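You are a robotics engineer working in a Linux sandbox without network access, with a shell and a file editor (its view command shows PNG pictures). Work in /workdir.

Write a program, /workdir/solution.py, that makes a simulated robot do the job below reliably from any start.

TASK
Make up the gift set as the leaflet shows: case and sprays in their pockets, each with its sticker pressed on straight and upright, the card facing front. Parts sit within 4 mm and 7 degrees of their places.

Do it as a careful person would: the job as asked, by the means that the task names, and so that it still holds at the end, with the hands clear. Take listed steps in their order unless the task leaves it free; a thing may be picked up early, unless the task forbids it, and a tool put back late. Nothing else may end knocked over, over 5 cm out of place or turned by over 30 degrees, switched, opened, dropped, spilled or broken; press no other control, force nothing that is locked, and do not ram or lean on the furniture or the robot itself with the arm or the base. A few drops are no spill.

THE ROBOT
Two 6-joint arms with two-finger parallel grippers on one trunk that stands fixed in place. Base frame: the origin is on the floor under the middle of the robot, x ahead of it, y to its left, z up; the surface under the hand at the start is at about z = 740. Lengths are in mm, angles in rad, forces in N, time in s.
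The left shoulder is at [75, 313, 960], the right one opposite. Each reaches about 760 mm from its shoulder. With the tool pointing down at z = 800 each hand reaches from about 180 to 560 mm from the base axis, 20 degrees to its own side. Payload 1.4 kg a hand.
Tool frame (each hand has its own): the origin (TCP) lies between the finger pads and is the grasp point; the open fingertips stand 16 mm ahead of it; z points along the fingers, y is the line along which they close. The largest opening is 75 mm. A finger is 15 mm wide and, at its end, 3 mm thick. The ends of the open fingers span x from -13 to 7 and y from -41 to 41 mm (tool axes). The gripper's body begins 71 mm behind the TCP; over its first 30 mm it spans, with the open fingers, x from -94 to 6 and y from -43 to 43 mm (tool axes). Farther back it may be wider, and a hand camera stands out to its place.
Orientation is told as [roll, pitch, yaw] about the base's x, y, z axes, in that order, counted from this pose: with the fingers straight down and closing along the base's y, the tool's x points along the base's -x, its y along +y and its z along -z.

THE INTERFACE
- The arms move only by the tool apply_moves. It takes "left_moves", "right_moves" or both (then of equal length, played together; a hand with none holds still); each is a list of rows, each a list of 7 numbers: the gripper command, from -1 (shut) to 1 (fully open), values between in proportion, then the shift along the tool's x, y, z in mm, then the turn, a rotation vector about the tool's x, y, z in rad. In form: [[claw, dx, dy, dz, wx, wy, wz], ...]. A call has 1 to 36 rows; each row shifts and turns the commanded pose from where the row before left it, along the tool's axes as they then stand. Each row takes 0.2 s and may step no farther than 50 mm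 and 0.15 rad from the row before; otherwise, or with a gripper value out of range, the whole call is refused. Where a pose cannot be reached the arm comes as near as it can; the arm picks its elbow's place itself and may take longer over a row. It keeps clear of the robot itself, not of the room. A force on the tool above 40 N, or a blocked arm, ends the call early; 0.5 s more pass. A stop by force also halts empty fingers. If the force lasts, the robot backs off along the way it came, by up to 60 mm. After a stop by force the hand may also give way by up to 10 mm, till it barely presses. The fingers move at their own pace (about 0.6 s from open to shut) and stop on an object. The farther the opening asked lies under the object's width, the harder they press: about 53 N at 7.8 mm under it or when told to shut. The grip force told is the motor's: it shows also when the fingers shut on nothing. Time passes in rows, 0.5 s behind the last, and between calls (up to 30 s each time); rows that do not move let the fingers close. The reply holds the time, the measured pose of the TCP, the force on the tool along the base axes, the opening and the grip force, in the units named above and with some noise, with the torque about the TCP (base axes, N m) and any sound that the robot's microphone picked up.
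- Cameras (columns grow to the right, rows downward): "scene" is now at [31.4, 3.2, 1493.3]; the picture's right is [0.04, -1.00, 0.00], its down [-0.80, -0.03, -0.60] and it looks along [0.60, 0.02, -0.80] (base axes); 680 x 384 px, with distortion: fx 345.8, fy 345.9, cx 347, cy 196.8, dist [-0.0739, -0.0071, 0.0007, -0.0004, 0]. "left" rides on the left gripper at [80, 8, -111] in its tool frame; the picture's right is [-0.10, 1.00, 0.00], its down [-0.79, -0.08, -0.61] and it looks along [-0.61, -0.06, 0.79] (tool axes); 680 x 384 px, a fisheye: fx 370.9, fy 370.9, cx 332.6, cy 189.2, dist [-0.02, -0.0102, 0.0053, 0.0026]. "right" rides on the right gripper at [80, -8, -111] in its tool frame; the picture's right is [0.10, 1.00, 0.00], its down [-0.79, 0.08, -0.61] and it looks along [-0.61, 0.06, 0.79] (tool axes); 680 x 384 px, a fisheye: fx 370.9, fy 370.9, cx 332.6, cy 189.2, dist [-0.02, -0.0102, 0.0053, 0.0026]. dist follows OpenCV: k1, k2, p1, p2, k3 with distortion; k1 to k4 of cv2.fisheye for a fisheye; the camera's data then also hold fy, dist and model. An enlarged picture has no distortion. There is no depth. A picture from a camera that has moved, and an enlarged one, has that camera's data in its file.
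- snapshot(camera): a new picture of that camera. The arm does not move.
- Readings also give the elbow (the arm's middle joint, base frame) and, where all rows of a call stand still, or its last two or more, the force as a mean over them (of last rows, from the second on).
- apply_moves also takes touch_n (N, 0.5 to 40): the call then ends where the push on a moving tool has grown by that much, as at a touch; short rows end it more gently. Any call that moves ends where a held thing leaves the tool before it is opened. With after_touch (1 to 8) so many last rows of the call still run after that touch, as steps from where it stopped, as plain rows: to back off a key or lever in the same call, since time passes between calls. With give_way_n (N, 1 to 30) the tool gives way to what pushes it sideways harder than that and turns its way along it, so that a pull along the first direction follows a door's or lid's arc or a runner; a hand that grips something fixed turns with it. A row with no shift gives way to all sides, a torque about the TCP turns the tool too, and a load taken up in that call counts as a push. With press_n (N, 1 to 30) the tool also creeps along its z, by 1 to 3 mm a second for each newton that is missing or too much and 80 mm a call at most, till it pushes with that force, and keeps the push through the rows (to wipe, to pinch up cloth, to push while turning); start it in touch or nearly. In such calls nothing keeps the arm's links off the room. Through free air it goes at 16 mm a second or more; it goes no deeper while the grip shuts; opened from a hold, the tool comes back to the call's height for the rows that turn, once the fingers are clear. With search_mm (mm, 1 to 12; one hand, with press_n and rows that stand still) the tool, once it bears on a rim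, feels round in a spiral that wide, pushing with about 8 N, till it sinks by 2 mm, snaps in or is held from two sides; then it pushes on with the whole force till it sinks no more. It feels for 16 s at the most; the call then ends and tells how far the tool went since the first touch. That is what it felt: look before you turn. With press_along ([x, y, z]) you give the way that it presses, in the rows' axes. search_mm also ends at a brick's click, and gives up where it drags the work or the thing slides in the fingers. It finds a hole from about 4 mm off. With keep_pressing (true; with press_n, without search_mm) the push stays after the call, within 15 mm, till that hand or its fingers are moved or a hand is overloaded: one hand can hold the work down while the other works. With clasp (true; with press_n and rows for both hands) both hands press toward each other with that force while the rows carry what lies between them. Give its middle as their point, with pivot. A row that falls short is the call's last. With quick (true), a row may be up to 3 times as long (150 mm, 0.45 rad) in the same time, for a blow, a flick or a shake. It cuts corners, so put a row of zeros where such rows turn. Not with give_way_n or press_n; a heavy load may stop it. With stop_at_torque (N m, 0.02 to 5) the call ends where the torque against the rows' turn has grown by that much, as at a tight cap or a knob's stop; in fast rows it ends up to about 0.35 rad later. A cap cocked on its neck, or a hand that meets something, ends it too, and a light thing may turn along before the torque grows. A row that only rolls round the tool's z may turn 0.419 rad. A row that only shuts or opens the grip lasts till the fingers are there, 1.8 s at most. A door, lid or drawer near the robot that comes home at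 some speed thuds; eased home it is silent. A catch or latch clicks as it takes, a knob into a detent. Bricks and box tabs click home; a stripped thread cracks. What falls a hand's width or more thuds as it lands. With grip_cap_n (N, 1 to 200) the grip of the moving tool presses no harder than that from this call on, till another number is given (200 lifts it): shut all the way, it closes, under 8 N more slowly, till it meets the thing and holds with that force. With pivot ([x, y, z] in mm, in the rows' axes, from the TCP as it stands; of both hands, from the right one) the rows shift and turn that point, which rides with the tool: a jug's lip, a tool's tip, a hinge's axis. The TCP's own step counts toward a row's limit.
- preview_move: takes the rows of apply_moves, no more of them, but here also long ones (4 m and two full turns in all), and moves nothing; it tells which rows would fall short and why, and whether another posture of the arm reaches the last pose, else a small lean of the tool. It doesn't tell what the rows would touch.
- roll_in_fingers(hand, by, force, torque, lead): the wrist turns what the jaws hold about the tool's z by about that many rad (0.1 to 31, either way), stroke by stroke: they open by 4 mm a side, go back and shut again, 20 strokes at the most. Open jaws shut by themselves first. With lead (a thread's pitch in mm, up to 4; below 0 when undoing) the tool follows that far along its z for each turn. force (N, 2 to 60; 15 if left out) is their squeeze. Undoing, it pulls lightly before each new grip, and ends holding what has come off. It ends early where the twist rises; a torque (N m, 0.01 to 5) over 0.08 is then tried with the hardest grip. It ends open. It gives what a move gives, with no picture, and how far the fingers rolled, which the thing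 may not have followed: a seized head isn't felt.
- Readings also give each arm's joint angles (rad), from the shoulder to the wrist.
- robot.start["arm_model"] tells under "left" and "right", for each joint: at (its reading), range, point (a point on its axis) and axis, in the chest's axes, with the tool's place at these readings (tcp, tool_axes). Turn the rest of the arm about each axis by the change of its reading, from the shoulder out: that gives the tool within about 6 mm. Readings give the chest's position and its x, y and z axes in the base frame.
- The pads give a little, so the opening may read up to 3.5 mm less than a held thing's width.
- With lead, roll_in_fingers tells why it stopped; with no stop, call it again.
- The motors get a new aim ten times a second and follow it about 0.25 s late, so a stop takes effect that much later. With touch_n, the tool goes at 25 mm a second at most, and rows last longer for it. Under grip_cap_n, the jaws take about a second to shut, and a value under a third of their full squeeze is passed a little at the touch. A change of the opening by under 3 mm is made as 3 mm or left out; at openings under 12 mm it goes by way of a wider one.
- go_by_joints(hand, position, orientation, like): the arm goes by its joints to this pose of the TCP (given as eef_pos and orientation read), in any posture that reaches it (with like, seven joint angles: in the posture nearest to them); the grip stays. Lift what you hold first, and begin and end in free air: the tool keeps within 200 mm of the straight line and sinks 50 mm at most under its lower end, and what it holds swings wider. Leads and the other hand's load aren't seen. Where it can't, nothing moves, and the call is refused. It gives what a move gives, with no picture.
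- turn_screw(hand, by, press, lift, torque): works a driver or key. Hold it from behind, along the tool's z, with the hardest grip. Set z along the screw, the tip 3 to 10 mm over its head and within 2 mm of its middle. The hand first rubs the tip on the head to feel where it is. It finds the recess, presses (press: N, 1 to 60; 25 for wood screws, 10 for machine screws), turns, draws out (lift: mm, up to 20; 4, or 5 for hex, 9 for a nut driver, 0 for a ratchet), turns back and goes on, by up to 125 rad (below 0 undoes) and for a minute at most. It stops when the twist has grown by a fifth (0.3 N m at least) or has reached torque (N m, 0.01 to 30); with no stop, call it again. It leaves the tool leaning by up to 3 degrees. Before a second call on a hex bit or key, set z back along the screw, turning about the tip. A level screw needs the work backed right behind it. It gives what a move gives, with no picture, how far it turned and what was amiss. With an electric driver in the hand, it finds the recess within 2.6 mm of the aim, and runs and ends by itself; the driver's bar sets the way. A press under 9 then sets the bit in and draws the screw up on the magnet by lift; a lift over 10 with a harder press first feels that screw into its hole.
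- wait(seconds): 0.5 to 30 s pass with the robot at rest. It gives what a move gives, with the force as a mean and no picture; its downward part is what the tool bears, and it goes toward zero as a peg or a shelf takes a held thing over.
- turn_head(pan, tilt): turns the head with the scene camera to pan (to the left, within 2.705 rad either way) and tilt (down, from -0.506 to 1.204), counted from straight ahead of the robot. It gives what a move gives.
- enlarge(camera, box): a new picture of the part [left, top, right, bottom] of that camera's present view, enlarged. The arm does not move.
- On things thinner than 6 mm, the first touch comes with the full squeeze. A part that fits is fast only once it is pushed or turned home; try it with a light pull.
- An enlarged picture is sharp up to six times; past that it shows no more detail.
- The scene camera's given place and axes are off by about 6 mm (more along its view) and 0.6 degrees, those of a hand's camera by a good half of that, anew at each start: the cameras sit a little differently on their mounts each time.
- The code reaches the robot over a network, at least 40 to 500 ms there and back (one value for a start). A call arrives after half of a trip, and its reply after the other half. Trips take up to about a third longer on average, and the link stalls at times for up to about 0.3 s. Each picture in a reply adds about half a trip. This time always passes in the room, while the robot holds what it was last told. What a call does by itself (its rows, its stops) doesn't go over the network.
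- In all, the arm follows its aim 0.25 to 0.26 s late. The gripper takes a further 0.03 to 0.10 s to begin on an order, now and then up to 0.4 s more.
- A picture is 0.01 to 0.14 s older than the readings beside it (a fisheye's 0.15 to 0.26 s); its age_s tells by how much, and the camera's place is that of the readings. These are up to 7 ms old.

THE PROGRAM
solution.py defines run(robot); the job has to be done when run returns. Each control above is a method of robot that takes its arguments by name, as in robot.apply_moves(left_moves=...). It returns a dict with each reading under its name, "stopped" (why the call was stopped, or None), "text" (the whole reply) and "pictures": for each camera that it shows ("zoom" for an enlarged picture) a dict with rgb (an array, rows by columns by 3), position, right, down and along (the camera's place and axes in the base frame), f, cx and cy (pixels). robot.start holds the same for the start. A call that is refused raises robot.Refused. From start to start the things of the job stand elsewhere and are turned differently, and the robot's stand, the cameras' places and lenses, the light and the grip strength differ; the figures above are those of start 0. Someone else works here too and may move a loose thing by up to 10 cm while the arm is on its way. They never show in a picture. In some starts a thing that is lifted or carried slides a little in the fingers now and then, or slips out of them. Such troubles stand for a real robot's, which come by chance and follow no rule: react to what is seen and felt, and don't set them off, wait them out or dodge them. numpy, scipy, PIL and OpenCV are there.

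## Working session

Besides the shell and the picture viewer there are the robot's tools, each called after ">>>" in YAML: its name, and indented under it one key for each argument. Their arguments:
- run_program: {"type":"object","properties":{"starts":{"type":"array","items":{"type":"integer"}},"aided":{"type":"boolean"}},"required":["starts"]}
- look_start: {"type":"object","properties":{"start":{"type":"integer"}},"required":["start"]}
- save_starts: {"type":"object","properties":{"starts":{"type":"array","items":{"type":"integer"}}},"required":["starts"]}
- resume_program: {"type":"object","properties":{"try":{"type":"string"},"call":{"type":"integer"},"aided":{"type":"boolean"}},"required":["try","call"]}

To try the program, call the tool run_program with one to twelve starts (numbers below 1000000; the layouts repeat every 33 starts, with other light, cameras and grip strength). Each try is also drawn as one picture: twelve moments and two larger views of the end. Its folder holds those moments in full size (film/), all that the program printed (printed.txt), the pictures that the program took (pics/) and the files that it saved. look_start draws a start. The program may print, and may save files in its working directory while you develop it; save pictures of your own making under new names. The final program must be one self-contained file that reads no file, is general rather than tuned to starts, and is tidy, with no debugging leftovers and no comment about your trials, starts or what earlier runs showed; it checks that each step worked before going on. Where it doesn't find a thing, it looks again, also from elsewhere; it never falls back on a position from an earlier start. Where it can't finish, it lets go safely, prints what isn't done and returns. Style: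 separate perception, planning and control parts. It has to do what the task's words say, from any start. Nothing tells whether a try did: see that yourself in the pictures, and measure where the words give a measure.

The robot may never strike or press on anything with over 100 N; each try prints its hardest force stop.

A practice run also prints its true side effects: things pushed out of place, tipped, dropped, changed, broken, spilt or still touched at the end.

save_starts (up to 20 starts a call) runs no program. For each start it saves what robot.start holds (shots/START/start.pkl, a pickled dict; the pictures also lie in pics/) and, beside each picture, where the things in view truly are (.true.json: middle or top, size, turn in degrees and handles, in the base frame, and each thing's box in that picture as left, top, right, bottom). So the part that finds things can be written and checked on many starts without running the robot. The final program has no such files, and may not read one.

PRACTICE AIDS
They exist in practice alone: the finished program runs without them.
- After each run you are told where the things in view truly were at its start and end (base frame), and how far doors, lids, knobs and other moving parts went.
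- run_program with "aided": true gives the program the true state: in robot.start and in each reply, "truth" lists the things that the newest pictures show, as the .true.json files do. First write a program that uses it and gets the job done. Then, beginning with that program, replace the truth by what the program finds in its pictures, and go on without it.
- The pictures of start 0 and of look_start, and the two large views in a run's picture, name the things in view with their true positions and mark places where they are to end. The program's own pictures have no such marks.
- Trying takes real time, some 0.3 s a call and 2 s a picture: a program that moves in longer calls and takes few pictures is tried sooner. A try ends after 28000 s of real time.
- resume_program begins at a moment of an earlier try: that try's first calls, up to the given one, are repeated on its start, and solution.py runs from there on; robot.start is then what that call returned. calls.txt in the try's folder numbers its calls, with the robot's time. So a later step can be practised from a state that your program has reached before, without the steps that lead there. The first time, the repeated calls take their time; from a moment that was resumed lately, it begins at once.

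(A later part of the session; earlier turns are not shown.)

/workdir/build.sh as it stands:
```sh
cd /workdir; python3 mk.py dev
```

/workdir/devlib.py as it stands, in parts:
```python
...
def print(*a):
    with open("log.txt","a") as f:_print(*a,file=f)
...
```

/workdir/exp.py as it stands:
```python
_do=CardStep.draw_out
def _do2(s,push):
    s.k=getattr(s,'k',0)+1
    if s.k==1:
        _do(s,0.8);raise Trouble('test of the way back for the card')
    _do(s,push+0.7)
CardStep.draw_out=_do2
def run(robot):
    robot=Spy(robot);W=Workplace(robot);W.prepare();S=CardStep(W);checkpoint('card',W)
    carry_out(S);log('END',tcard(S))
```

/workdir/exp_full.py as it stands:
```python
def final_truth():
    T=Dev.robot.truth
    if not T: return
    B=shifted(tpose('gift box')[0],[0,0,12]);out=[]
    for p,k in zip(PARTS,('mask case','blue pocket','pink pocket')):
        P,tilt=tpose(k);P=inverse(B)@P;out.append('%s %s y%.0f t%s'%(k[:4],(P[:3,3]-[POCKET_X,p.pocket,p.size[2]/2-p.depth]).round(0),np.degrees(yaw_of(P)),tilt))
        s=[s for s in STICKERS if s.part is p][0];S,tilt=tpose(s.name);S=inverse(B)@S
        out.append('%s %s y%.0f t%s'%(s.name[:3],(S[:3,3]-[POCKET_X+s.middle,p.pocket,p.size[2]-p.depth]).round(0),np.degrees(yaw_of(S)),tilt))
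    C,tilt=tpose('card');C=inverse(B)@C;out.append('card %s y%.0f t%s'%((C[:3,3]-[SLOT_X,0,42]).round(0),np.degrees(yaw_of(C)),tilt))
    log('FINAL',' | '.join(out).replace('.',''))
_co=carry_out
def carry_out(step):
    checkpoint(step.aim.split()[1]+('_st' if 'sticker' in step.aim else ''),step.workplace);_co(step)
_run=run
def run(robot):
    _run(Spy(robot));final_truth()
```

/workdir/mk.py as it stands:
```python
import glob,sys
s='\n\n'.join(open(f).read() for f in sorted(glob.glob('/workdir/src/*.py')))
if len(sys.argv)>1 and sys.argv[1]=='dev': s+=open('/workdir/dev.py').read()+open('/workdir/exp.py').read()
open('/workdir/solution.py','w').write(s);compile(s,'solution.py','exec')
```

```bash
cd /workdir; cat src/78_card*; cat src/64_plan_card*
```

```text
class CardStep:
    """Takes the card out of its stand with the left hand, changes the grip, and sets it into the slot of the box."""

    def __init__(self, workplace):
        self.workplace, self.scene, self.arm = workplace, workplace.scene, workplace.left
        self.camera = workplace.cameras[self.arm]
        self.aim = "the card in its slot"
        self.regrip = self.place = self.held = None
        self.reserve = self.tilt = self.slant = 0

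    def do(self):
        attempt(self.fetch, self.withdraw, 4)
        attempt(self.change_grip, self.lift, 2)
        attempt(self.insert, self.lift, 5)
        self.let_go()
        self.scene.card = self.scene.slot()
        self.workplace.rest(self.arm)
        if not self.is_done():
            raise Trouble("the card does not sit in its slot")

    def is_done(self):
        corners = transform(self.scene.slot(), CARD_PIECES[0].corners)
        return self.scene.card_is_in_slot(self.workplace.head.look(corners, 20))

    def give_up(self):
        if self.held is None:
            self.withdraw()
            return
        for action in (self.lift, self.stand, self.let_go):
            with suppress(Trouble):
                action()

    def fetch(self):
        """Gets the card out of its stand and into the fingers, with a firmer push each time it stays in."""
        self.workplace.survey()
        self.workplace.search(self.scene.search_card, "card", [(30, 290), (30, 200)])
        self.regrip = plan_regrip(self.arm, self.scene)
        self.workplace.watch_from_side()
        self.approach()
        for push in (1.5, 1.8, 2.1, 2.5, 2.9, 3.4):
            self.draw_out(push)
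            foot = self.slide_clear()
            if foot > 1.5:
                return self.take_up(foot)
        raise Trouble("the card does not come out of its stand")

    def stand_view(self):
        return self.workplace.look(self.workplace.head, transform(self.scene.card, CARD_PIECES[0].corners), 25)

    def fork_pose(self, shift=(0, 0, 0)):
        return shifted(upright(self.place) @ fork_grasp(self.tilt), shift)

    def open_wide(self):
        self.arm.grip(fork_opening(self.tilt) + 24)

    def approach(self):
        """Brings the open fingers over the card's upper edge."""
        self.place = self.scene.card
        self.tilt = plan_tilt(self.arm, self.place, self.reserve)
        self.workplace.travel(self.arm, self.fork_pose(ABOVE_CARD))
        self.open_wide()
        self.refit()
        self.tilt = plan_tilt(self.arm, self.place, self.reserve)
        self.arm.move(self.fork_pose(AT_CARD_TOP), 6.0)
        self.refit()

    def withdraw(self):
        """Takes the fingers off the card the way they came, and keeps more reach in reserve for the next time."""
        self.held = None
        self.reserve += 7
        self.open_wide()
        if self.place is not None and self.arm.miss(self.fork_pose(), (60, 60, 60), 30) < 1:
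            self.arm.move(self.fork_pose(ABOVE_CARD), 6.0, by_way_of=[self.fork_pose(AT_CARD_TOP)])

    def refit(self):
        view = self.workplace.look(self.camera, transform(self.place, CARD_TOP), 30)
        self.place = self.scene.refit_card(view, self.place)

    def draw_out(self, push):
        """The stand is too far away to hold the fingers square to the card, and a squeeze would jam it
        in there. So they stay a little open, and a light push forward (N) wedges the card between them.
        As it comes free, it steps onto the top of its stand and stays upright between the fingers."""
        self.open_wide()
        self.arm.move(self.fork_pose(), 6.0)
        self.arm.settle(self.fork_pose(), (2.0, 5.0, 2.5), 4)
        if self.arm.miss(self.fork_pose(), (4.0, 8.0, 9.0), 3.0) > 1:
            raise Trouble("the fingers do not get around the card")
        self.arm.grip(fork_opening(self.tilt), 10.0)
        lead = self.arm.lead_for(X * push, self.arm.joints, transform(self.place, Z * 8))
        with suppress(Trouble):
            self.arm.move(self.fork_pose(), 4.0, lead)
            self.arm.move(self.fork_pose(Z * CARD_LIFT), 10.0, lead)

    def slide_clear(self):
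        """Slides a card that stands at the very edge of the slot a little farther.
        Returns how far behind the slot it stands."""
        for _ in range(4):
            foot = self.scene.card_foot(self.stand_view())
            if not 1.5 < foot < 5.0:
                break
            self.arm.move(shifted(self.arm.pose, X * (7.0 - foot)), 2.0)
        return foot

    def take_up(self, foot):
        """Leans the card towards the robot till it lies in the fingers' plane, and pinches it."""
        tool = upright(self.place) @ leaning_card(foot, self.tilt - 4) @ card_grasp()
        self.arm.move(tool, 4.0, by_way_of=[shifted(self.arm.pose, -X * 14)])
        if self.scene.card_is_in_stand(self.stand_view()):
            raise Trouble("the card has slid back into its stand")
        self.pinch()
        self.held, self.scene.card = inverse(card_grasp()), None
        self.arm.move(shifted(tool, [-45, 0, 35]), 6.0, by_way_of=[shifted(tool, [-8, 0, 25])])
        self.look_at_load([self.workplace.head], 3.0)

    def pinch(self):
        """Shuts the fingers lightly, so that the card can settle between them, and then firmly."""
        with suppress(Trouble):
            self.arm.grip(0, 12.0)
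        if self.arm.gap > 6:
            raise Trouble("the fingers do not close on the card")
        self.arm.grip(0)

    def look_at_load(self, cameras, doubt=1.0):
        """Finds how the card hangs in the fingers."""
        pose, tip = self.arm.pose @ self.held, transform(self.arm.pose, Z * TIP)
        views = [self.workplace.look(camera, transform(pose, CARD_PIECES[0].corners), 20) for camera in cameras]
        for spread, least_support in [(doubt, 0.85), (3 * doubt, 0.6)]:
            across = 1.8 * spread if len(views) > 1 else 2.5
            freedom = [*freedom_of((across, 2 * spread, 2 * spread), (0, 0, min(spread, 2)), pose[:3, :3]),
                       turn_about(pose[:3, 0] * rad(spread), tip, pose[:3, 3]),
                       turn_about(pose[:3, 1] * rad(min(spread, 2)), tip, pose[:3, 3])]
            fit = fit_outline(views, CARD_PIECES, pose, freedom)
            if trusted(fit, least_support):
                self.held = inverse(self.arm.pose) @ fit.pose
                return
        raise Trouble("the card is not seen in the fingers")

    def carry(self, tool):
        self.workplace.travel(self.arm, tool, load=transform(self.held, card_points()), speed=15.0)

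    def stand(self):
        """Stands the card on its lower edge at the stopover."""
        tool = self.regrip.stopover @ inverse(self.held)
        self.carry(shifted(tool, Z * 30))
        self.arm.move(tool, 5.0)

    def change_grip(self):
        """Lets the standing card loose between the fingers, and slides them to where they hold it for its slot."""
        self.stand()
        self.arm.grip(13)
        tool = self.regrip.stopover @ self.regrip.grasp
        self.arm.move(tool, 6.0)
        self.pinch()
        self.held = inverse(self.arm.pose) @ self.regrip.stopover
        self.arm.move(shifted(tool, Z * 40), 8.0)
        self.look_at_load([self.workplace.head], 3.0)

    def tool_for(self, height):
        """The tool's pose with the card's lower edge so high above the top of the box."""
        return entering_card(self.scene, self.slant, height) @ inverse(self.held)

    def choose_slant(self):
        self.slant = plan_slant(self.arm, self.scene, inverse(self.held))[1]

    def insert(self):
        """Lowers the card into its slot under the eyes of the head and the right hand."""
        cameras = [self.workplace.head, self.workplace.cameras[self.workplace.right]]
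        if not (self.workplace.sight_box(self.workplace.right) or self.scene.find_box()):
            raise Trouble("the gift box is no longer where it was")
        self.choose_slant()
        self.carry(self.tool_for(30))
        self.look_at_load(cameras)
        self.choose_slant()
        for height in (14, 6):
            self.arm.move(self.tool_for(height), 5.0)
            self.look_at_load(cameras)
        self.arm.settle(self.tool_for(4), (1.0, 1.0, 2.0), 6)
        for depth in (10, min(SLOT_DEPTH, SLOT_PLAY / rad(self.slant + 0.1))):
            self.arm.move(self.tool_for(-depth - 2), 2.5)
            if self.arm.pose[2, 3] - self.tool_for(-depth)[2, 3] > 5:
                raise Trouble("the card does not go into its slot")

    def lift(self):
        self.arm.move(shifted(self.arm.pose, [-8, 0, 30]), 3.0, by_way_of=[shifted(self.arm.pose, [-1.5, 0, 15])])

    def let_go(self):
        self.arm.grip(34)
        self.held = None
        self.arm.move(shifted(self.arm.pose, [-5, 0, CARD_BITE + 8]), 6.0)
# ---------------------------------------------------------------------------
# Planning: how to get the card out of its stand and into the box
# ---------------------------------------------------------------------------

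CARD_BITE = 55.0
CARD_LIFT = 24.0
# The way in to the standing card, as shifts from the grasp.
ABOVE_CARD, AT_CARD_TOP = (-25.0, 0.0, CARD_BITE + 20), (-8.0, 0.0, CARD_BITE - 10)

Regrip = namedtuple("Regrip", "stopover grasp")
Regrip.__doc__ = """The pose in which the card is stood for a change of grip, and the grasp it then gets."""


def card_grasp(lean=0.0, y=0.0):
    """The tool's pose in the card's frame when it pinches the card from above, leaning to the left."""
    return tip_pose([0, y, CARD_HEIGHT - CARD_BITE], axes_from(rotation(-X * rad(lean)) @ -Z, -X))


def fork_opening(tilt):
    return CARD_THICKNESS + CARD_BITE * np.sin(rad(tilt))


def fork_grasp(tilt):
    """The tool's pose in the card's frame when it is tilted and partly open, so that the near
    finger's tip touches the card's face and the far finger its upper edge."""
    axes = rotation(-Y * rad(tilt)) @ card_grasp()[:3, :3]
    return tip_pose(Z * (CARD_HEIGHT - CARD_BITE) - axes[:, 1] * fork_opening(tilt) / 2, axes)


def leaning_card(foot, tilt):
    """The card's pose, from where it was in its stand, when it rests on top of that and leans towards the robot."""
    return make_pose([foot, 0, BAR_TOP_Z - BAR_FLOOR_Z], rotation(-Y * rad(tilt)))


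def entering_card(scene, slant, height):
    """The card's pose on the way into its slot, leaning towards the robot by a slant (degrees),
    with its lower edge at a height above the box."""
    middle = Z * SLOT_DEPTH / 2
    return scene.slot() @ make_pose(middle, rotation(-Y * rad(slant))) @ make_pose(middle + Z * height)


def card_points():
    return fill([CARD_PIECES[0].corners])


def plan_stopover(arm, scene, grasp):
    """A free place within easy reach on which to stand the card."""
    obstacles = Obstacles(scene)
    for x in (-20, -55, 15, -150):
        for y in (270, 235, 305):
            spot = transform(scene.box, [x, y, 0])
            pose = flat_pose([*spot[:2], scene.ground(spot)], yaw_of(scene.box))
            tools = [pose @ card_grasp(), pose @ grasp]
            room = min(obstacles.clearance(card_points(), [shifted(pose, Z * 13)]),
                       obstacles.clearance(hand_points(10), tools))
            if room > 12 and strain(arm, [shifted(tool, Z * 40) for tool in tools]) < 0.5:
                return pose
    raise Trouble("there is no room to change the grip on the card")


def plan_slant(arm, scene, grasp):
    """The cost of taking the card into its slot in a grasp, and the slant that keeps the arm from being stretched."""
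    def cost(slant):
        tools = [entering_card(scene, slant, height) @ grasp for height in (28, -SLOT_DEPTH)]
        return (slant / 6) ** 2 + strain(arm, tools)

    return min((cost(slant), slant) for slant in range(9))


def plan_regrip(arm, scene):
    """The most upright grasp in which the card reaches its slot, and where to change to it."""
    cost, lean = min((lean / 30 + plan_slant(arm, scene, shifted(card_grasp(lean, 45), X * 4))[0], lean)
                     for lean in range(37, 56, 3))
    if not np.isfinite(cost):
        raise Trouble("the card's slot is out of reach")
    return Regrip(plan_stopover(arm, scene, card_grasp(lean, 45)), card_grasp(lean, 45))


def plan_tilt(arm, card, reserve):
    """The least tilt of the tool (degrees) that reaches the standing card with some mm in reserve."""
    raised = shifted(upright(card), [reserve, 0, CARD_LIFT + 6])
    cost, tilt = min((tilt / 8 + strain(arm, [raised @ fork_grasp(tilt)]), tilt) for tilt in range(14, 32))
    if not np.isfinite(cost):
        raise Trouble("the card is out of reach")
    return tilt
```

```bash
cd /workdir; grep -n "SLOT" src/20_models* | head; awk '$0 ~ /^\[?(10[6-9]|12[0-6]|13[7-9]|14[0-2]) /' runs/075_start15/moves.txt | cut -c1-220; head -3 runs/075_start15/moves.txt | cut -c1-220; cat src/68_arm*
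```

```text
20:SLOT_X = 63.0
21:SLOT_DEPTH, SLOT_PLAY = 19.0, 1.4
107 l settle to [559.3  59.1 853.7] len 3.9 err [-1.   0.1 -1. ] [0.1 0.3 0.2]deg F [-0.3  0.4  0.8] gap 0.4
108 l settle to [559.3  59.1 853.7] len 1.4 err [ 0.  -0.1 -1. ] [0.1 0.  0.1]deg F [-2.6  0.9  0.7] gap 0.4
109 l insert to [560.5  59.1 837.8] len 15.0 err [ 1.7 -1.6  9.1] [-0.6 -0.4 -0.2]deg F [-2.3  0.   2.6] gap 0.4
121 l settle to [559.1  58.4 854.1] len 1.4 err [ 0.3  1.  -1.1] [0.2 0.1 0.1]deg F [ 1.2  0.5 -0.6] gap 0.4
122 l settle to [559.1  58.4 854.1] len 1.6 err [ 0.8  0.9 -1.1] [0.1 0.  0.2]deg F [ 1.3 -0.4 -1.8] gap 0.4
123 l settle to [559.1  58.4 854.1] len 1.6 err [-0.2  1.1 -1.3] [ 0.2 -0.1  0. ]deg F [ 2.7  0.6 -1.6] gap 0.4
124 l settle to [559.1  58.4 854.1] len 1.7 err [-0.6  0.9 -1.2] [0.2 0.7 0. ]deg F [ 1.6  0.7 -0.5] gap 0.4
125 l settle to [559.1  58.4 854.1] len 1.7 err [0.8 0.2 0.4] [-0.  -0.1  0.2]deg F [13.2 -1.  -2.5] gap 0.4
126 l insert to [560.2  58.4 838.1] len 16.4 err [ 1.2 -0.3  8.3] [-0.1 -0.3 -0.1]deg F [-6.3  0.9  3. ] gap 0.4
138 l settle to [559.6  60.  853.5] len 3.4 err [-0.7 -0.5 -4. ] [ 0.3  0.1 -0.3]deg F [-10.4   0.5   1. ] gap 0.4
139 l settle to [559.6  60.  853.5] len 4.1 err [-0.   0.6 -4.7] [0.2 0.2 0.2]deg F [ 4.6 -0.8 -2.2] gap 0.4
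140 l settle to [559.6  60.  853.5] len 4.8 err [-0.3  0.5 -0.3] [0.1 0.2 0.1]deg F [ 4.5  0.6 -0.8] gap 0.4
141 l insert to [560.7  59.9 837.5] len 15.7 err [-0.9 -0.1 -0.3] [-0.2  0.1 -0. ]deg F [-0.5  0.6  1.2] gap 0.4
142 l insert to [561.4  59.9 828.6] len 8.8 err [ 0.4 -0.4  1.6] [-0.2  0.  -0. ]deg F [-6.9  1.2  1.8] gap 0.4
50 l approach to [627.5 296.8 878.8] len 38.9 err [1.4 1.5 1.8] [ 0.3 -0.2  0.2]deg F [-14.2  -1.4  -1.3] gap 49.9
53 l draw_out to [633.8 295.2 829.5] len 51.4 err [ 0.  -1.3  0.3] [-0.2 -0.1 -0.1]deg F [3.1 0.9 1.7] gap 49.9
55 l draw_out to [633.8 295.2 829.5] len 6.7 err [ 0.6 -0.7 -0.4] [ 0.4 -0.2 -0. ]deg F [ 0.9  0.1 -1.2] gap 26.0
# ---------------------------------------------------------------------------
# Control: moving an arm
# ---------------------------------------------------------------------------

class Arm:
    """Moves one arm to true poses, allowing for the friction in its joints."""

    # For each joint: how far its aim has to lead it (rad), how far it hangs off its aim (rad), and N m per rad.
    FRICTION = np.array([6.0, 15.5, 10.0, 9.0, 9.0, 8.0]) * 1e-3
    DROOP = np.array([0.0, -1.5, -1.5, 0.0, 0.0, 0.0]) * 1e-3
    STIFFNESS = np.array([85.0, 85.0, 85.0, 10.0, 10.0, 10.0])

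    def __init__(self, robot, side):
        self.robot, self.side = robot, side
        self.sign = 1 if side == "left" else -1
        self.chain = Chain(robot.start["arm_model"][side], np.array(robot.start["chest position"]))
        self.calibration = Calibration(self.chain)
        self.read_pose = self.joints = self.gap = None
        self.note(robot.start)
        self.command, self.claw = self.read_pose, 1.0

    @property
    def pose(self):
        return self.calibration.pose(self.joints)

    def note(self, reply):
        """Takes the readings out of a reply."""
        axes = Rotation.from_euler("xyz", reply[self.side + "_orientation"]).as_matrix() @ TOOL_DOWN
        angles = np.array(reply[self.side + "_joint angles"])[Chain.USED]
        self.note_pose(make_pose(reply[self.side + "_eef_pos"], axes), angles)
        self.gap = reply[self.side + "_finger_gap"]

    def note_pose(self, pose, near=None):
        """Takes in a reading of the tool's pose, which is finer than those of the joints."""
        joints = self.chain.follow(pose, self.joints if near is None else near, 4)[0]
        if self.joints is not None:
            self.calibration.moved(joints - self.joints)
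        self.read_pose, self.joints = pose, joints

    def go_by_joints(self, joints):
        """Goes to these joint angles by the robot's own means, after which its command is known exactly."""
        pose = self.chain.pose(joints)
        position = pose[:3, 3].round(1)
        angles = Rotation.from_matrix(pose[:3, :3] @ TOOL_DOWN).as_euler("xyz").round(3)
        try:
            self.note(self.robot.go_by_joints(hand=self.side, position=position.tolist(), orientation=angles.tolist(),
                                              like=np.insert(joints, 2, 0).round(3).tolist()))
        except self.robot.Refused:
            return
        self.command = make_pose(position, Rotation.from_euler("xyz", angles).as_matrix() @ TOOL_DOWN)

    def rows_to(self, pose):
        """Rows that take the command to a pose, rounded as the robot rounds them."""
        begin, rows = self.command, []
        twist = difference(pose, begin)
        count = 1 + int(max(norm(twist[:3]) / 45, norm(twist[3:]) / 0.14))
        for done in range(1, count + 1):
            step = inverse(self.command) @ displaced(begin, twist * done / count)
            shift, turn = step[:3, 3].round(1), rotation_vector(step[:3, :3]).round(3)
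            rows.append([self.claw, *shift.tolist(), *turn.tolist()])
            self.command = self.command @ make_pose(shift, rotation(turn))
        return rows

    def send(self, commands, **options):
        """Plays commanded poses, one a row. After a stop the command is set anew, to where the arm is."""
        rows = [row for pose in commands for row in self.rows_to(pose)]
        for first in range(0, len(rows), 36):
            reply = self.robot.apply_moves(**{self.side + "_moves": rows[first:first + 36]}, **options)
            self.note(reply)
            if reply["stopped"] or "out of reach" in reply["text"]:
                self.command = self.read_pose
                self.go_by_joints(self.joints)
                raise Trouble(f"the {self.side} arm was stopped: {reply['stopped'] or 'it cannot go there'}")

    def play(self, path, extra=0.0):
        """Follows joint angles, each joint's aim leading it by what its friction takes."""
        way, commands = np.zeros(6), []
        for before, joints, more in zip([self.joints, *path], path, np.broadcast_to(extra, np.shape(path))):
            way = np.clip(way + (joints - before) / 0.002, -1, 1)
            aim = joints + way * self.FRICTION + self.DROOP + more
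            commands.append(self.chain.pose(np.clip(aim, self.chain.low, self.chain.high)))
        self.send(commands)

    def paces(self, start, goal, speed):
        """The shares of the way to a goal, row by row, with a gentle start and end; speed in mm a row."""
        twist = difference(self.chain.pose(goal), self.chain.pose(start))
        length = max(norm(twist[:3]), 120 * norm(twist[3:]), 100 * np.abs(goal - start).max())
        count = 1 + int(1.2 * length / speed)
        shares = np.arange(1, count + 1) / count
        return 0.5 * shares + 0.25 * (1 - np.cos(np.pi * shares))

    def swing(self, pose, speed=25.0):
        """Goes to a pose by the joints, through free air."""
        goal = self.calibration.joints_for(pose, self.joints)
        self.play([self.joints + (goal - self.joints) * share for share in self.paces(self.joints, goal, speed)])

    def straight_path(self, stops, speed):
        """Joint angles, row by row, along straight lines through some poses."""
        path = [self.joints]
        for stop in stops:
            start, begin = path[-1], self.chain.pose(path[-1])
            goal = self.calibration.joints_for(stop, start)
            twist = difference(self.chain.pose(goal), begin)
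            path += [self.chain.follow(displaced(begin, twist * share), start + (goal - start) * share, 6)[0]
                     for share in self.paces(start, goal, speed)]
        return path[1:]

    def move(self, pose, speed=12.0, extra=0.0, by_way_of=()):
        """Goes to a pose in straight lines. Returns by how much each joint fell short."""
        path = self.straight_path([*by_way_of, pose], speed)
        self.play(path, extra)
        return path[-1] - self.joints

    def lead_for(self, force, joints, point):
        """How far the aim of each joint has to lead it for the hand to exert a force at a point."""
        return self.chain.jacobian(joints, point)[:3].T @ force / 1000 / self.STIFFNESS

    def push(self, pose, force, by_way_of=()):
        """Goes to a pose at which the fingertips touch something, and exerts a force (N) on it."""
        path = self.straight_path([*by_way_of, pose], 6.0)
        lead = self.lead_for(force, path[-1], transform(self.chain.pose(path[-1]), Z * TIP))
        shares = [0.0] * len(path) + [0.1, 0.25, 0.5, 0.75, 1.0, 1.0]
        self.play(path + path[-1:] * 6, np.outer(shares, lead))

    def miss(self, pose, tolerance, degrees=1.0):
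        """The distance from a pose as a share of the tolerance (mm along x, y, z, and an angle)."""
        twist = difference(pose, self.pose)
        return max(norm(twist[:3] / tolerance), norm(twist[3:]) / rad(degrees), abs(twist[5]) / rad(0.6 * degrees))

    def settle(self, pose, tolerance, tries=8):
        """Corrects the pose till it is within the tolerance, or the tries are used up."""
        extra = np.zeros(6)
        for _ in range(tries):
            if self.miss(pose, tolerance) <= 1:
                break
            extra = np.clip(extra + 0.3 * self.move(pose, 5.0, extra), -0.015, 0.015)

    def grip(self, opening, force=200.0):
        """Sets the fingers' opening in mm, and the most they may press."""
        self.claw = float(np.clip(2 * opening / FULL_OPENING - 1, -1, 1))
        self.send([self.command] * 3, grip_cap_n=force)
```

```bash
cd /workdir; for r in 066 067 068 069 070 071 072 073 074 075; do echo "$r: $(ls -d runs/${r}_* 2>/dev/null | wc -l) tries; $(cat runs/${r}_*/log.txt 2>/dev/null | grep -c 'does not go into')"; done; grep -l "does not go into" runs/0[67]*/log.txt; cat src/70_job* src/90_run*
```

```text
066: 8 tries; 0
067: 7 tries; 0
068: 6 tries; 1
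069: 12 tries; 1
070: 12 tries; 0
071: 1 tries; 0
072: 8 tries; 0
073: 1 tries; 0
074: 3 tries; 0
075: 6 tries; 2
runs/061_start1/log.txt
runs/061_start16/log.txt
runs/068_start14/log.txt
runs/069_start42/log.txt
runs/075_start15/log.txt
# ---------------------------------------------------------------------------
# Control: the two hands at work
# ---------------------------------------------------------------------------

def attempt(action, recovery, tries):
    """Does something, and after a trouble recovers and does it again."""
    for left in reversed(range(tries)):
        try:
            return action()
        except Trouble:
            if not left:
                raise
            recovery()


class Workplace:
    """The arms, the cameras and the scene, with the moves that all steps use."""

    def __init__(self, robot):
        self.left, self.right = Arm(robot, "left"), Arm(robot, "right")
        self.cameras = {arm: HandCamera(robot, arm) for arm in (self.left, self.right)}
        self.head = HeadCamera(robot)
        self.scene = Scene(self.head)

    def prepare(self):
        """Clears the view, finds the things and calibrates both hands on the box."""
        for arm, camera in self.cameras.items():
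            arm.go_by_joints(arm.chain.solve(rest_pose(arm)))
            arm.grip(FULL_OPENING)
            if not camera.find_mount():
                arm.swing(shifted(rest_pose(arm), [60, -60 * arm.sign, -30]))
                camera.find_mount()
        self.find_box()
        for part in PARTS:
            self.scene.search_part(part, self.head)
        for sticker in STICKERS:
            self.scene.search_sticker(sticker, self.head)
        self.scene.search_card(self.head)
        for arm in self.cameras:
            self.calibrate(arm)
            self.rest(arm)

    def find_box(self):
        """Looks for the box, with the head turned another way each time it is not seen."""
        for pan, tilt in [(0.0, 0.95), (0.3, 0.85), (-0.3, 0.85), (0.0, 1.1)]:
            self.head.turn(pan, tilt)
            if self.scene.find_box():
                return
        raise Trouble("the gift box was not found")

    def calibrate(self, arm):
        """Lets a hand's camera see the box from several sides."""
        sightings = 0
        for pose in sighting_poses(self.scene, arm):
            self.travel(arm, pose)
            sightings += self.sight_box(arm)
            if sightings == 3:
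                break
        if not sightings:
            raise Trouble(f"the {arm.side} hand's camera does not see the gift box")

    def sight_box(self, arm):
        """Sets a hand's calibration right by a picture of the box. Returns whether it could."""
        return self.scene.sight_box(self.cameras[arm], self.look(self.cameras[arm], self.scene.box_outline(), 10))

    def watch_from_side(self, y=0.0):
        """Places the right hand so that its camera sees what the left one does over the box."""
        if self.right.miss(watching_pose(self.scene, y), (5, 5, 5)) > 5:
            self.travel(self.right, watching_pose(self.scene, y))
            self.right.grip(FULL_OPENING)
            self.sight_box(self.right)
            self.sight_box(self.right)

    def look(self, camera, points, margin=15.0):
        """A picture in which the hands and the parts that are in the way are marked."""
        view = camera.look(points, margin)
        self.scene.hide_nearer(view, np.mean(points, 0))
        for arm in self.cameras:
            if self.cameras[arm] is not camera:
                for body in hand_bodies(arm.gap):
                    view.hide(transform(arm.pose, body))
        return view

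    def side_view(self, points, margin=15.0):
        return self.look(self.cameras[self.right], points, margin)

    def survey(self):
        """Clears the head's view and sets its camera right by the box."""
        for arm in self.cameras:
            self.rest(arm)
        if not self.scene.align_head():
            self.find_box()

    def other(self, arm):
        return self.right if arm is self.left else self.left

    def travel(self, arm, goal, but=None, load=np.empty((0, 3)), speed=25.0):
        """Swings an arm to a pose on a clear way."""
        obstacles = Obstacles(self.scene, but).with_hand(self.other(arm).pose, self.other(arm).gap)
        for pose in plan_route(arm, goal, obstacles, load):
            arm.swing(pose, speed)

    def rest(self, arm):
        if norm(arm.pose[:3, 3] - rest_pose(arm)[:3, 3]) > 30:
            self.travel(arm, rest_pose(arm))

    def back_off(self, arm, distance=45.0):
        """Draws a hand back along its fingers."""
        arm.move(arm.pose @ make_pose([0, 0, -distance]))

    def draw_back(self):
        """Draws both hands away from the work."""
        for arm in (self.right, self.left):
            if norm(arm.pose[:3, 3] - rest_pose(arm)[:3, 3]) > 30:
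                self.back_off(arm, 30)

    def search(self, search, what, viewpoints):
        """Runs a search with the head's camera, and then with a hand's from several places."""
        for arm in self.cameras:
            self.rest(arm)
        if search(self.head):
            return
        for x, y in viewpoints:
            arm = self.left if y >= 0 else self.right
            middle = transform(self.scene.box, [x, y, 0])
            self.rest(self.other(arm))
            self.travel(arm, hand_pose([min(middle[0] - 40, 450), middle[1], 930], 0, 15))
            if search(self.cameras[arm], middle + cuboid((-130, -130, 0), (130, 130, 0))):
                return
        raise Trouble(f"the {what} was not found")


# ---------------------------------------------------------------------------
# Control: the steps of the leaflet
# ---------------------------------------------------------------------------

class PartStep:
    """Puts a part into its pocket with the left hand."""

    def __init__(self, workplace, part):
        self.workplace, self.part = workplace, part
        self.scene, self.arm = workplace.scene, workplace.left
        self.camera = workplace.cameras[self.arm]
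        self.aim = f"the {part.name} in its pocket"
        self.held = self.origin = None

    @property
    def place(self):
        return self.scene.places[self.part.name]

    def do(self):
        trouble = Trouble(f"the {self.part.name} does not go into its pocket")
        for _ in range(8):
            if self.part.name not in self.scene.places:
                self.workplace.search(partial(self.scene.search_part, self.part), self.part.name,
                                      [(0, 280), (0, 0), (0, 420), (-150, 200)])
            if self.scene.is_seated(self.part):
                return
            try:
                self.workplace.watch_from_side(self.part.pocket)
                transfer = self.approach()
                self.pick(transfer)
                self.put(transfer.goal)
                self.check(transfer)
            except Trouble as error:
                trouble = error
                self.recover()
        if not self.scene.is_seated(self.part):
            raise trouble

    def is_done(self):
        return self.scene.confirm_seated(self.part)

    def give_up(self):
        if self.held is not None:
            self.recover()

    def refit(self):
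        """Looks at the lying part again. Returns whether it is where it was thought to be."""
        before = self.place
        views = [self.camera.look(self.scene.outline(self.part), 12)]
        if self.scene.over_box(before):
            views.append(self.workplace.side_view(self.scene.outline(self.part)))
        if not self.scene.accept(self.part, self.scene.fit_part(self.part, views, before)):
            area = before[:3, 3] + cuboid((-150, -150, 0), (150, 150, 0))
            if not self.scene.search_part(self.part, self.camera, area):
                raise Trouble(f"the {self.part.name} is no longer where it was")
        twist = difference(self.place, before)
        return norm(twist[:3]) < 12 and norm(twist[3:]) < rad(8)

    def approach(self):
        """Brings the open fingers around the part, following it if it is moved. Returns the plan."""
        for _ in range(4):
            transfer = plan_transfer(self.arm, self.scene, self.part)
            self.workplace.travel(self.arm, self.place @ transfer.grasp @ HOVER)
            self.arm.grip(transfer.opening)
            if not self.refit():
                continue
            self.arm.move(self.place @ transfer.grasp @ CLOSE_BY)
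            if self.refit():
                self.arm.move(self.place @ transfer.grasp, 8.0)
                self.arm.settle(self.place @ transfer.grasp, (2.5, 2.0, 1.5), 4)
                if self.arm.miss(self.place @ transfer.grasp, (4.0, 3.0, 3.0)) < 1.5:
                    return transfer
            self.workplace.back_off(self.arm)
        raise Trouble(f"the fingers do not get around the {self.part.name}")

    def is_gripped(self):
        return abs(self.arm.gap - self.part.size[1] + 1) < 4

    def pick(self, transfer):
        """Shuts the fingers on the part and lifts it."""
        self.arm.grip(0)
        if not self.is_gripped():
            raise Trouble(f"the fingers missed the {self.part.name}")
        self.origin = self.arm.pose
        self.held = inverse(transfer.grasp)
        self.held[[0, 2], 3] = (inverse(self.arm.pose) @ self.place)[[0, 2], 3]
        del self.scene.places[self.part.name]
        self.arm.move(shifted(self.arm.pose, [0, 0, 40]), 8.0)
        self.look_at_load()

    def look_at_load(self, with_box=False):
        """Finds how the part sits in the fingers now, and, over the box, how the hand stands."""
        outline = self.scene.outline(self.part, self.arm.pose @ self.held)
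        views = [self.camera.look(outline, 45 if with_box else 15)]
        if with_box:
            sighted = self.scene.sight_box(self.camera, views[0], outline)
            if not (sighted or self.workplace.sight_box(self.workplace.right)):
                raise Trouble("the gift box is no longer where it was")
            views.append(self.workplace.side_view(outline))
        for shift, turn in [(3.0, 4.0), (10.0, 15.0)]:
            freedom = freedom_of((shift, 0.7, shift), (0.7, turn, 0.7), self.arm.pose[:3, :3])
            fit = fit_outline(views, self.part.pieces, self.arm.pose @ self.held, freedom)
            if trusted(fit, 0.5) and self.is_gripped():
                self.held = inverse(self.arm.pose) @ fit.pose
                return
        raise Trouble(f"the {self.part.name} is not seen in the fingers")

    def tool_for(self, goal, height):
        """The tool's pose with the part so high above a goal."""
        return shifted(goal, [0, 0, height]) @ inverse(self.held)

    def put(self, goal):
        """Sets the part down, and lets go once it is all the way down."""
        in_box = self.scene.ground(goal[:3, 3]) == BOX_Z
        rim = self.part.depth if in_box else 0.0
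        load = transform(self.held, part_points(self.part))
        self.workplace.travel(self.arm, self.tool_for(goal, rim + 28), self.part, load, 18.0)
        for _ in range(4):
            self.look_at_load(in_box)
            self.arm.move(self.tool_for(goal, rim + 8), 8.0)
            self.look_at_load(in_box)
            if in_box:
                self.arm.move(self.tool_for(goal, rim + 4), 5.0)
                self.arm.settle(self.tool_for(goal, rim + 4), (1.0, 1.0, 3.0))
            self.arm.move(self.tool_for(goal, -4), 4.0)
            if self.arm.pose[2, 3] - self.tool_for(goal, 0)[2, 3] < 3.5:
                self.scene.places[self.part.name] = goal
                self.let_go()
                return
            self.arm.move(self.tool_for(goal, rim + 20), 8.0)
        raise Trouble(f"the {self.part.name} does not go down")

    def let_go(self):
        self.arm.grip(self.part.size[1] + 12)
        self.held = None
        self.workplace.back_off(self.arm, 30)

    def check(self, transfer):
        """Looks at the part where it was put."""
        self.arm.move(transfer.goal @ transfer.grasp @ HOVER)
        self.arm.grip(FULL_OPENING)
        if self.scene.is_seated(self.part):
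            self.workplace.sight_box(self.arm)
        self.refit()
        if self.part is CASE and self.scene.is_seated(CASE):
            self.scene.orient_case(self.workplace.side_view(self.scene.outline(CASE)))

    def recover(self):
        """Takes a part that is still held back to where it came from, frees the hand and looks around."""
        with suppress(Trouble):
            self.workplace.back_off(self.workplace.right, 50)
        if self.held is not None and self.is_gripped():
            load = transform(self.held, part_points(self.part))
            self.arm.move(shifted(self.arm.pose, [0, 0, 20]))
            self.workplace.travel(self.arm, shifted(self.origin, [0, 0, 40]), self.part, load, 18.0)
            self.arm.move(self.origin, 5.0)
        self.let_go()
        self.scene.places.pop(self.part.name, None)
        self.workplace.survey()
# ---------------------------------------------------------------------------
# The job
# ---------------------------------------------------------------------------

def carry_out(step):
    """Does a step. If that fails, for whatever reason, says why and frees the hands."""
    try:
        step.do()
    except Exception as error:
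        print(f"Gave up on '{step.aim}': {error}.")
        with suppress(Trouble):
            step.give_up()


def run(robot):
    """Does the steps in the leaflet's order, then looks the set over and says what is not done."""
    workplace = Workplace(robot)
    steps = [*(PartStep(workplace, part) for part in PARTS),
             *(StickerStep(workplace, sticker) for sticker in STICKERS),
             CardStep(workplace)]
    try:
        workplace.prepare()
        for step in steps:
            carry_out(step)
        workplace.survey()
        steps = [step for step in steps if not step.is_done()]
    except Exception as error:
        print(f"Stopped: {error}.")
    for step in steps:
        print(f"Not done: {step.aim}.")
    if not steps:
        print("The gift set is made up.")
```

```bash
cd /workdir; cp exp_full.py exp.py; sh build.sh; python3 -c "
print([33*k+l for k,l in zip(range(101,113),[0,2,3,4,5,7,9,10,13,14,17,18])])"
```

```text
[3333, 3368, 3402, 3436, 3470, 3505, 3540, 3574, 3610, 3644, 3680, 3714]
```

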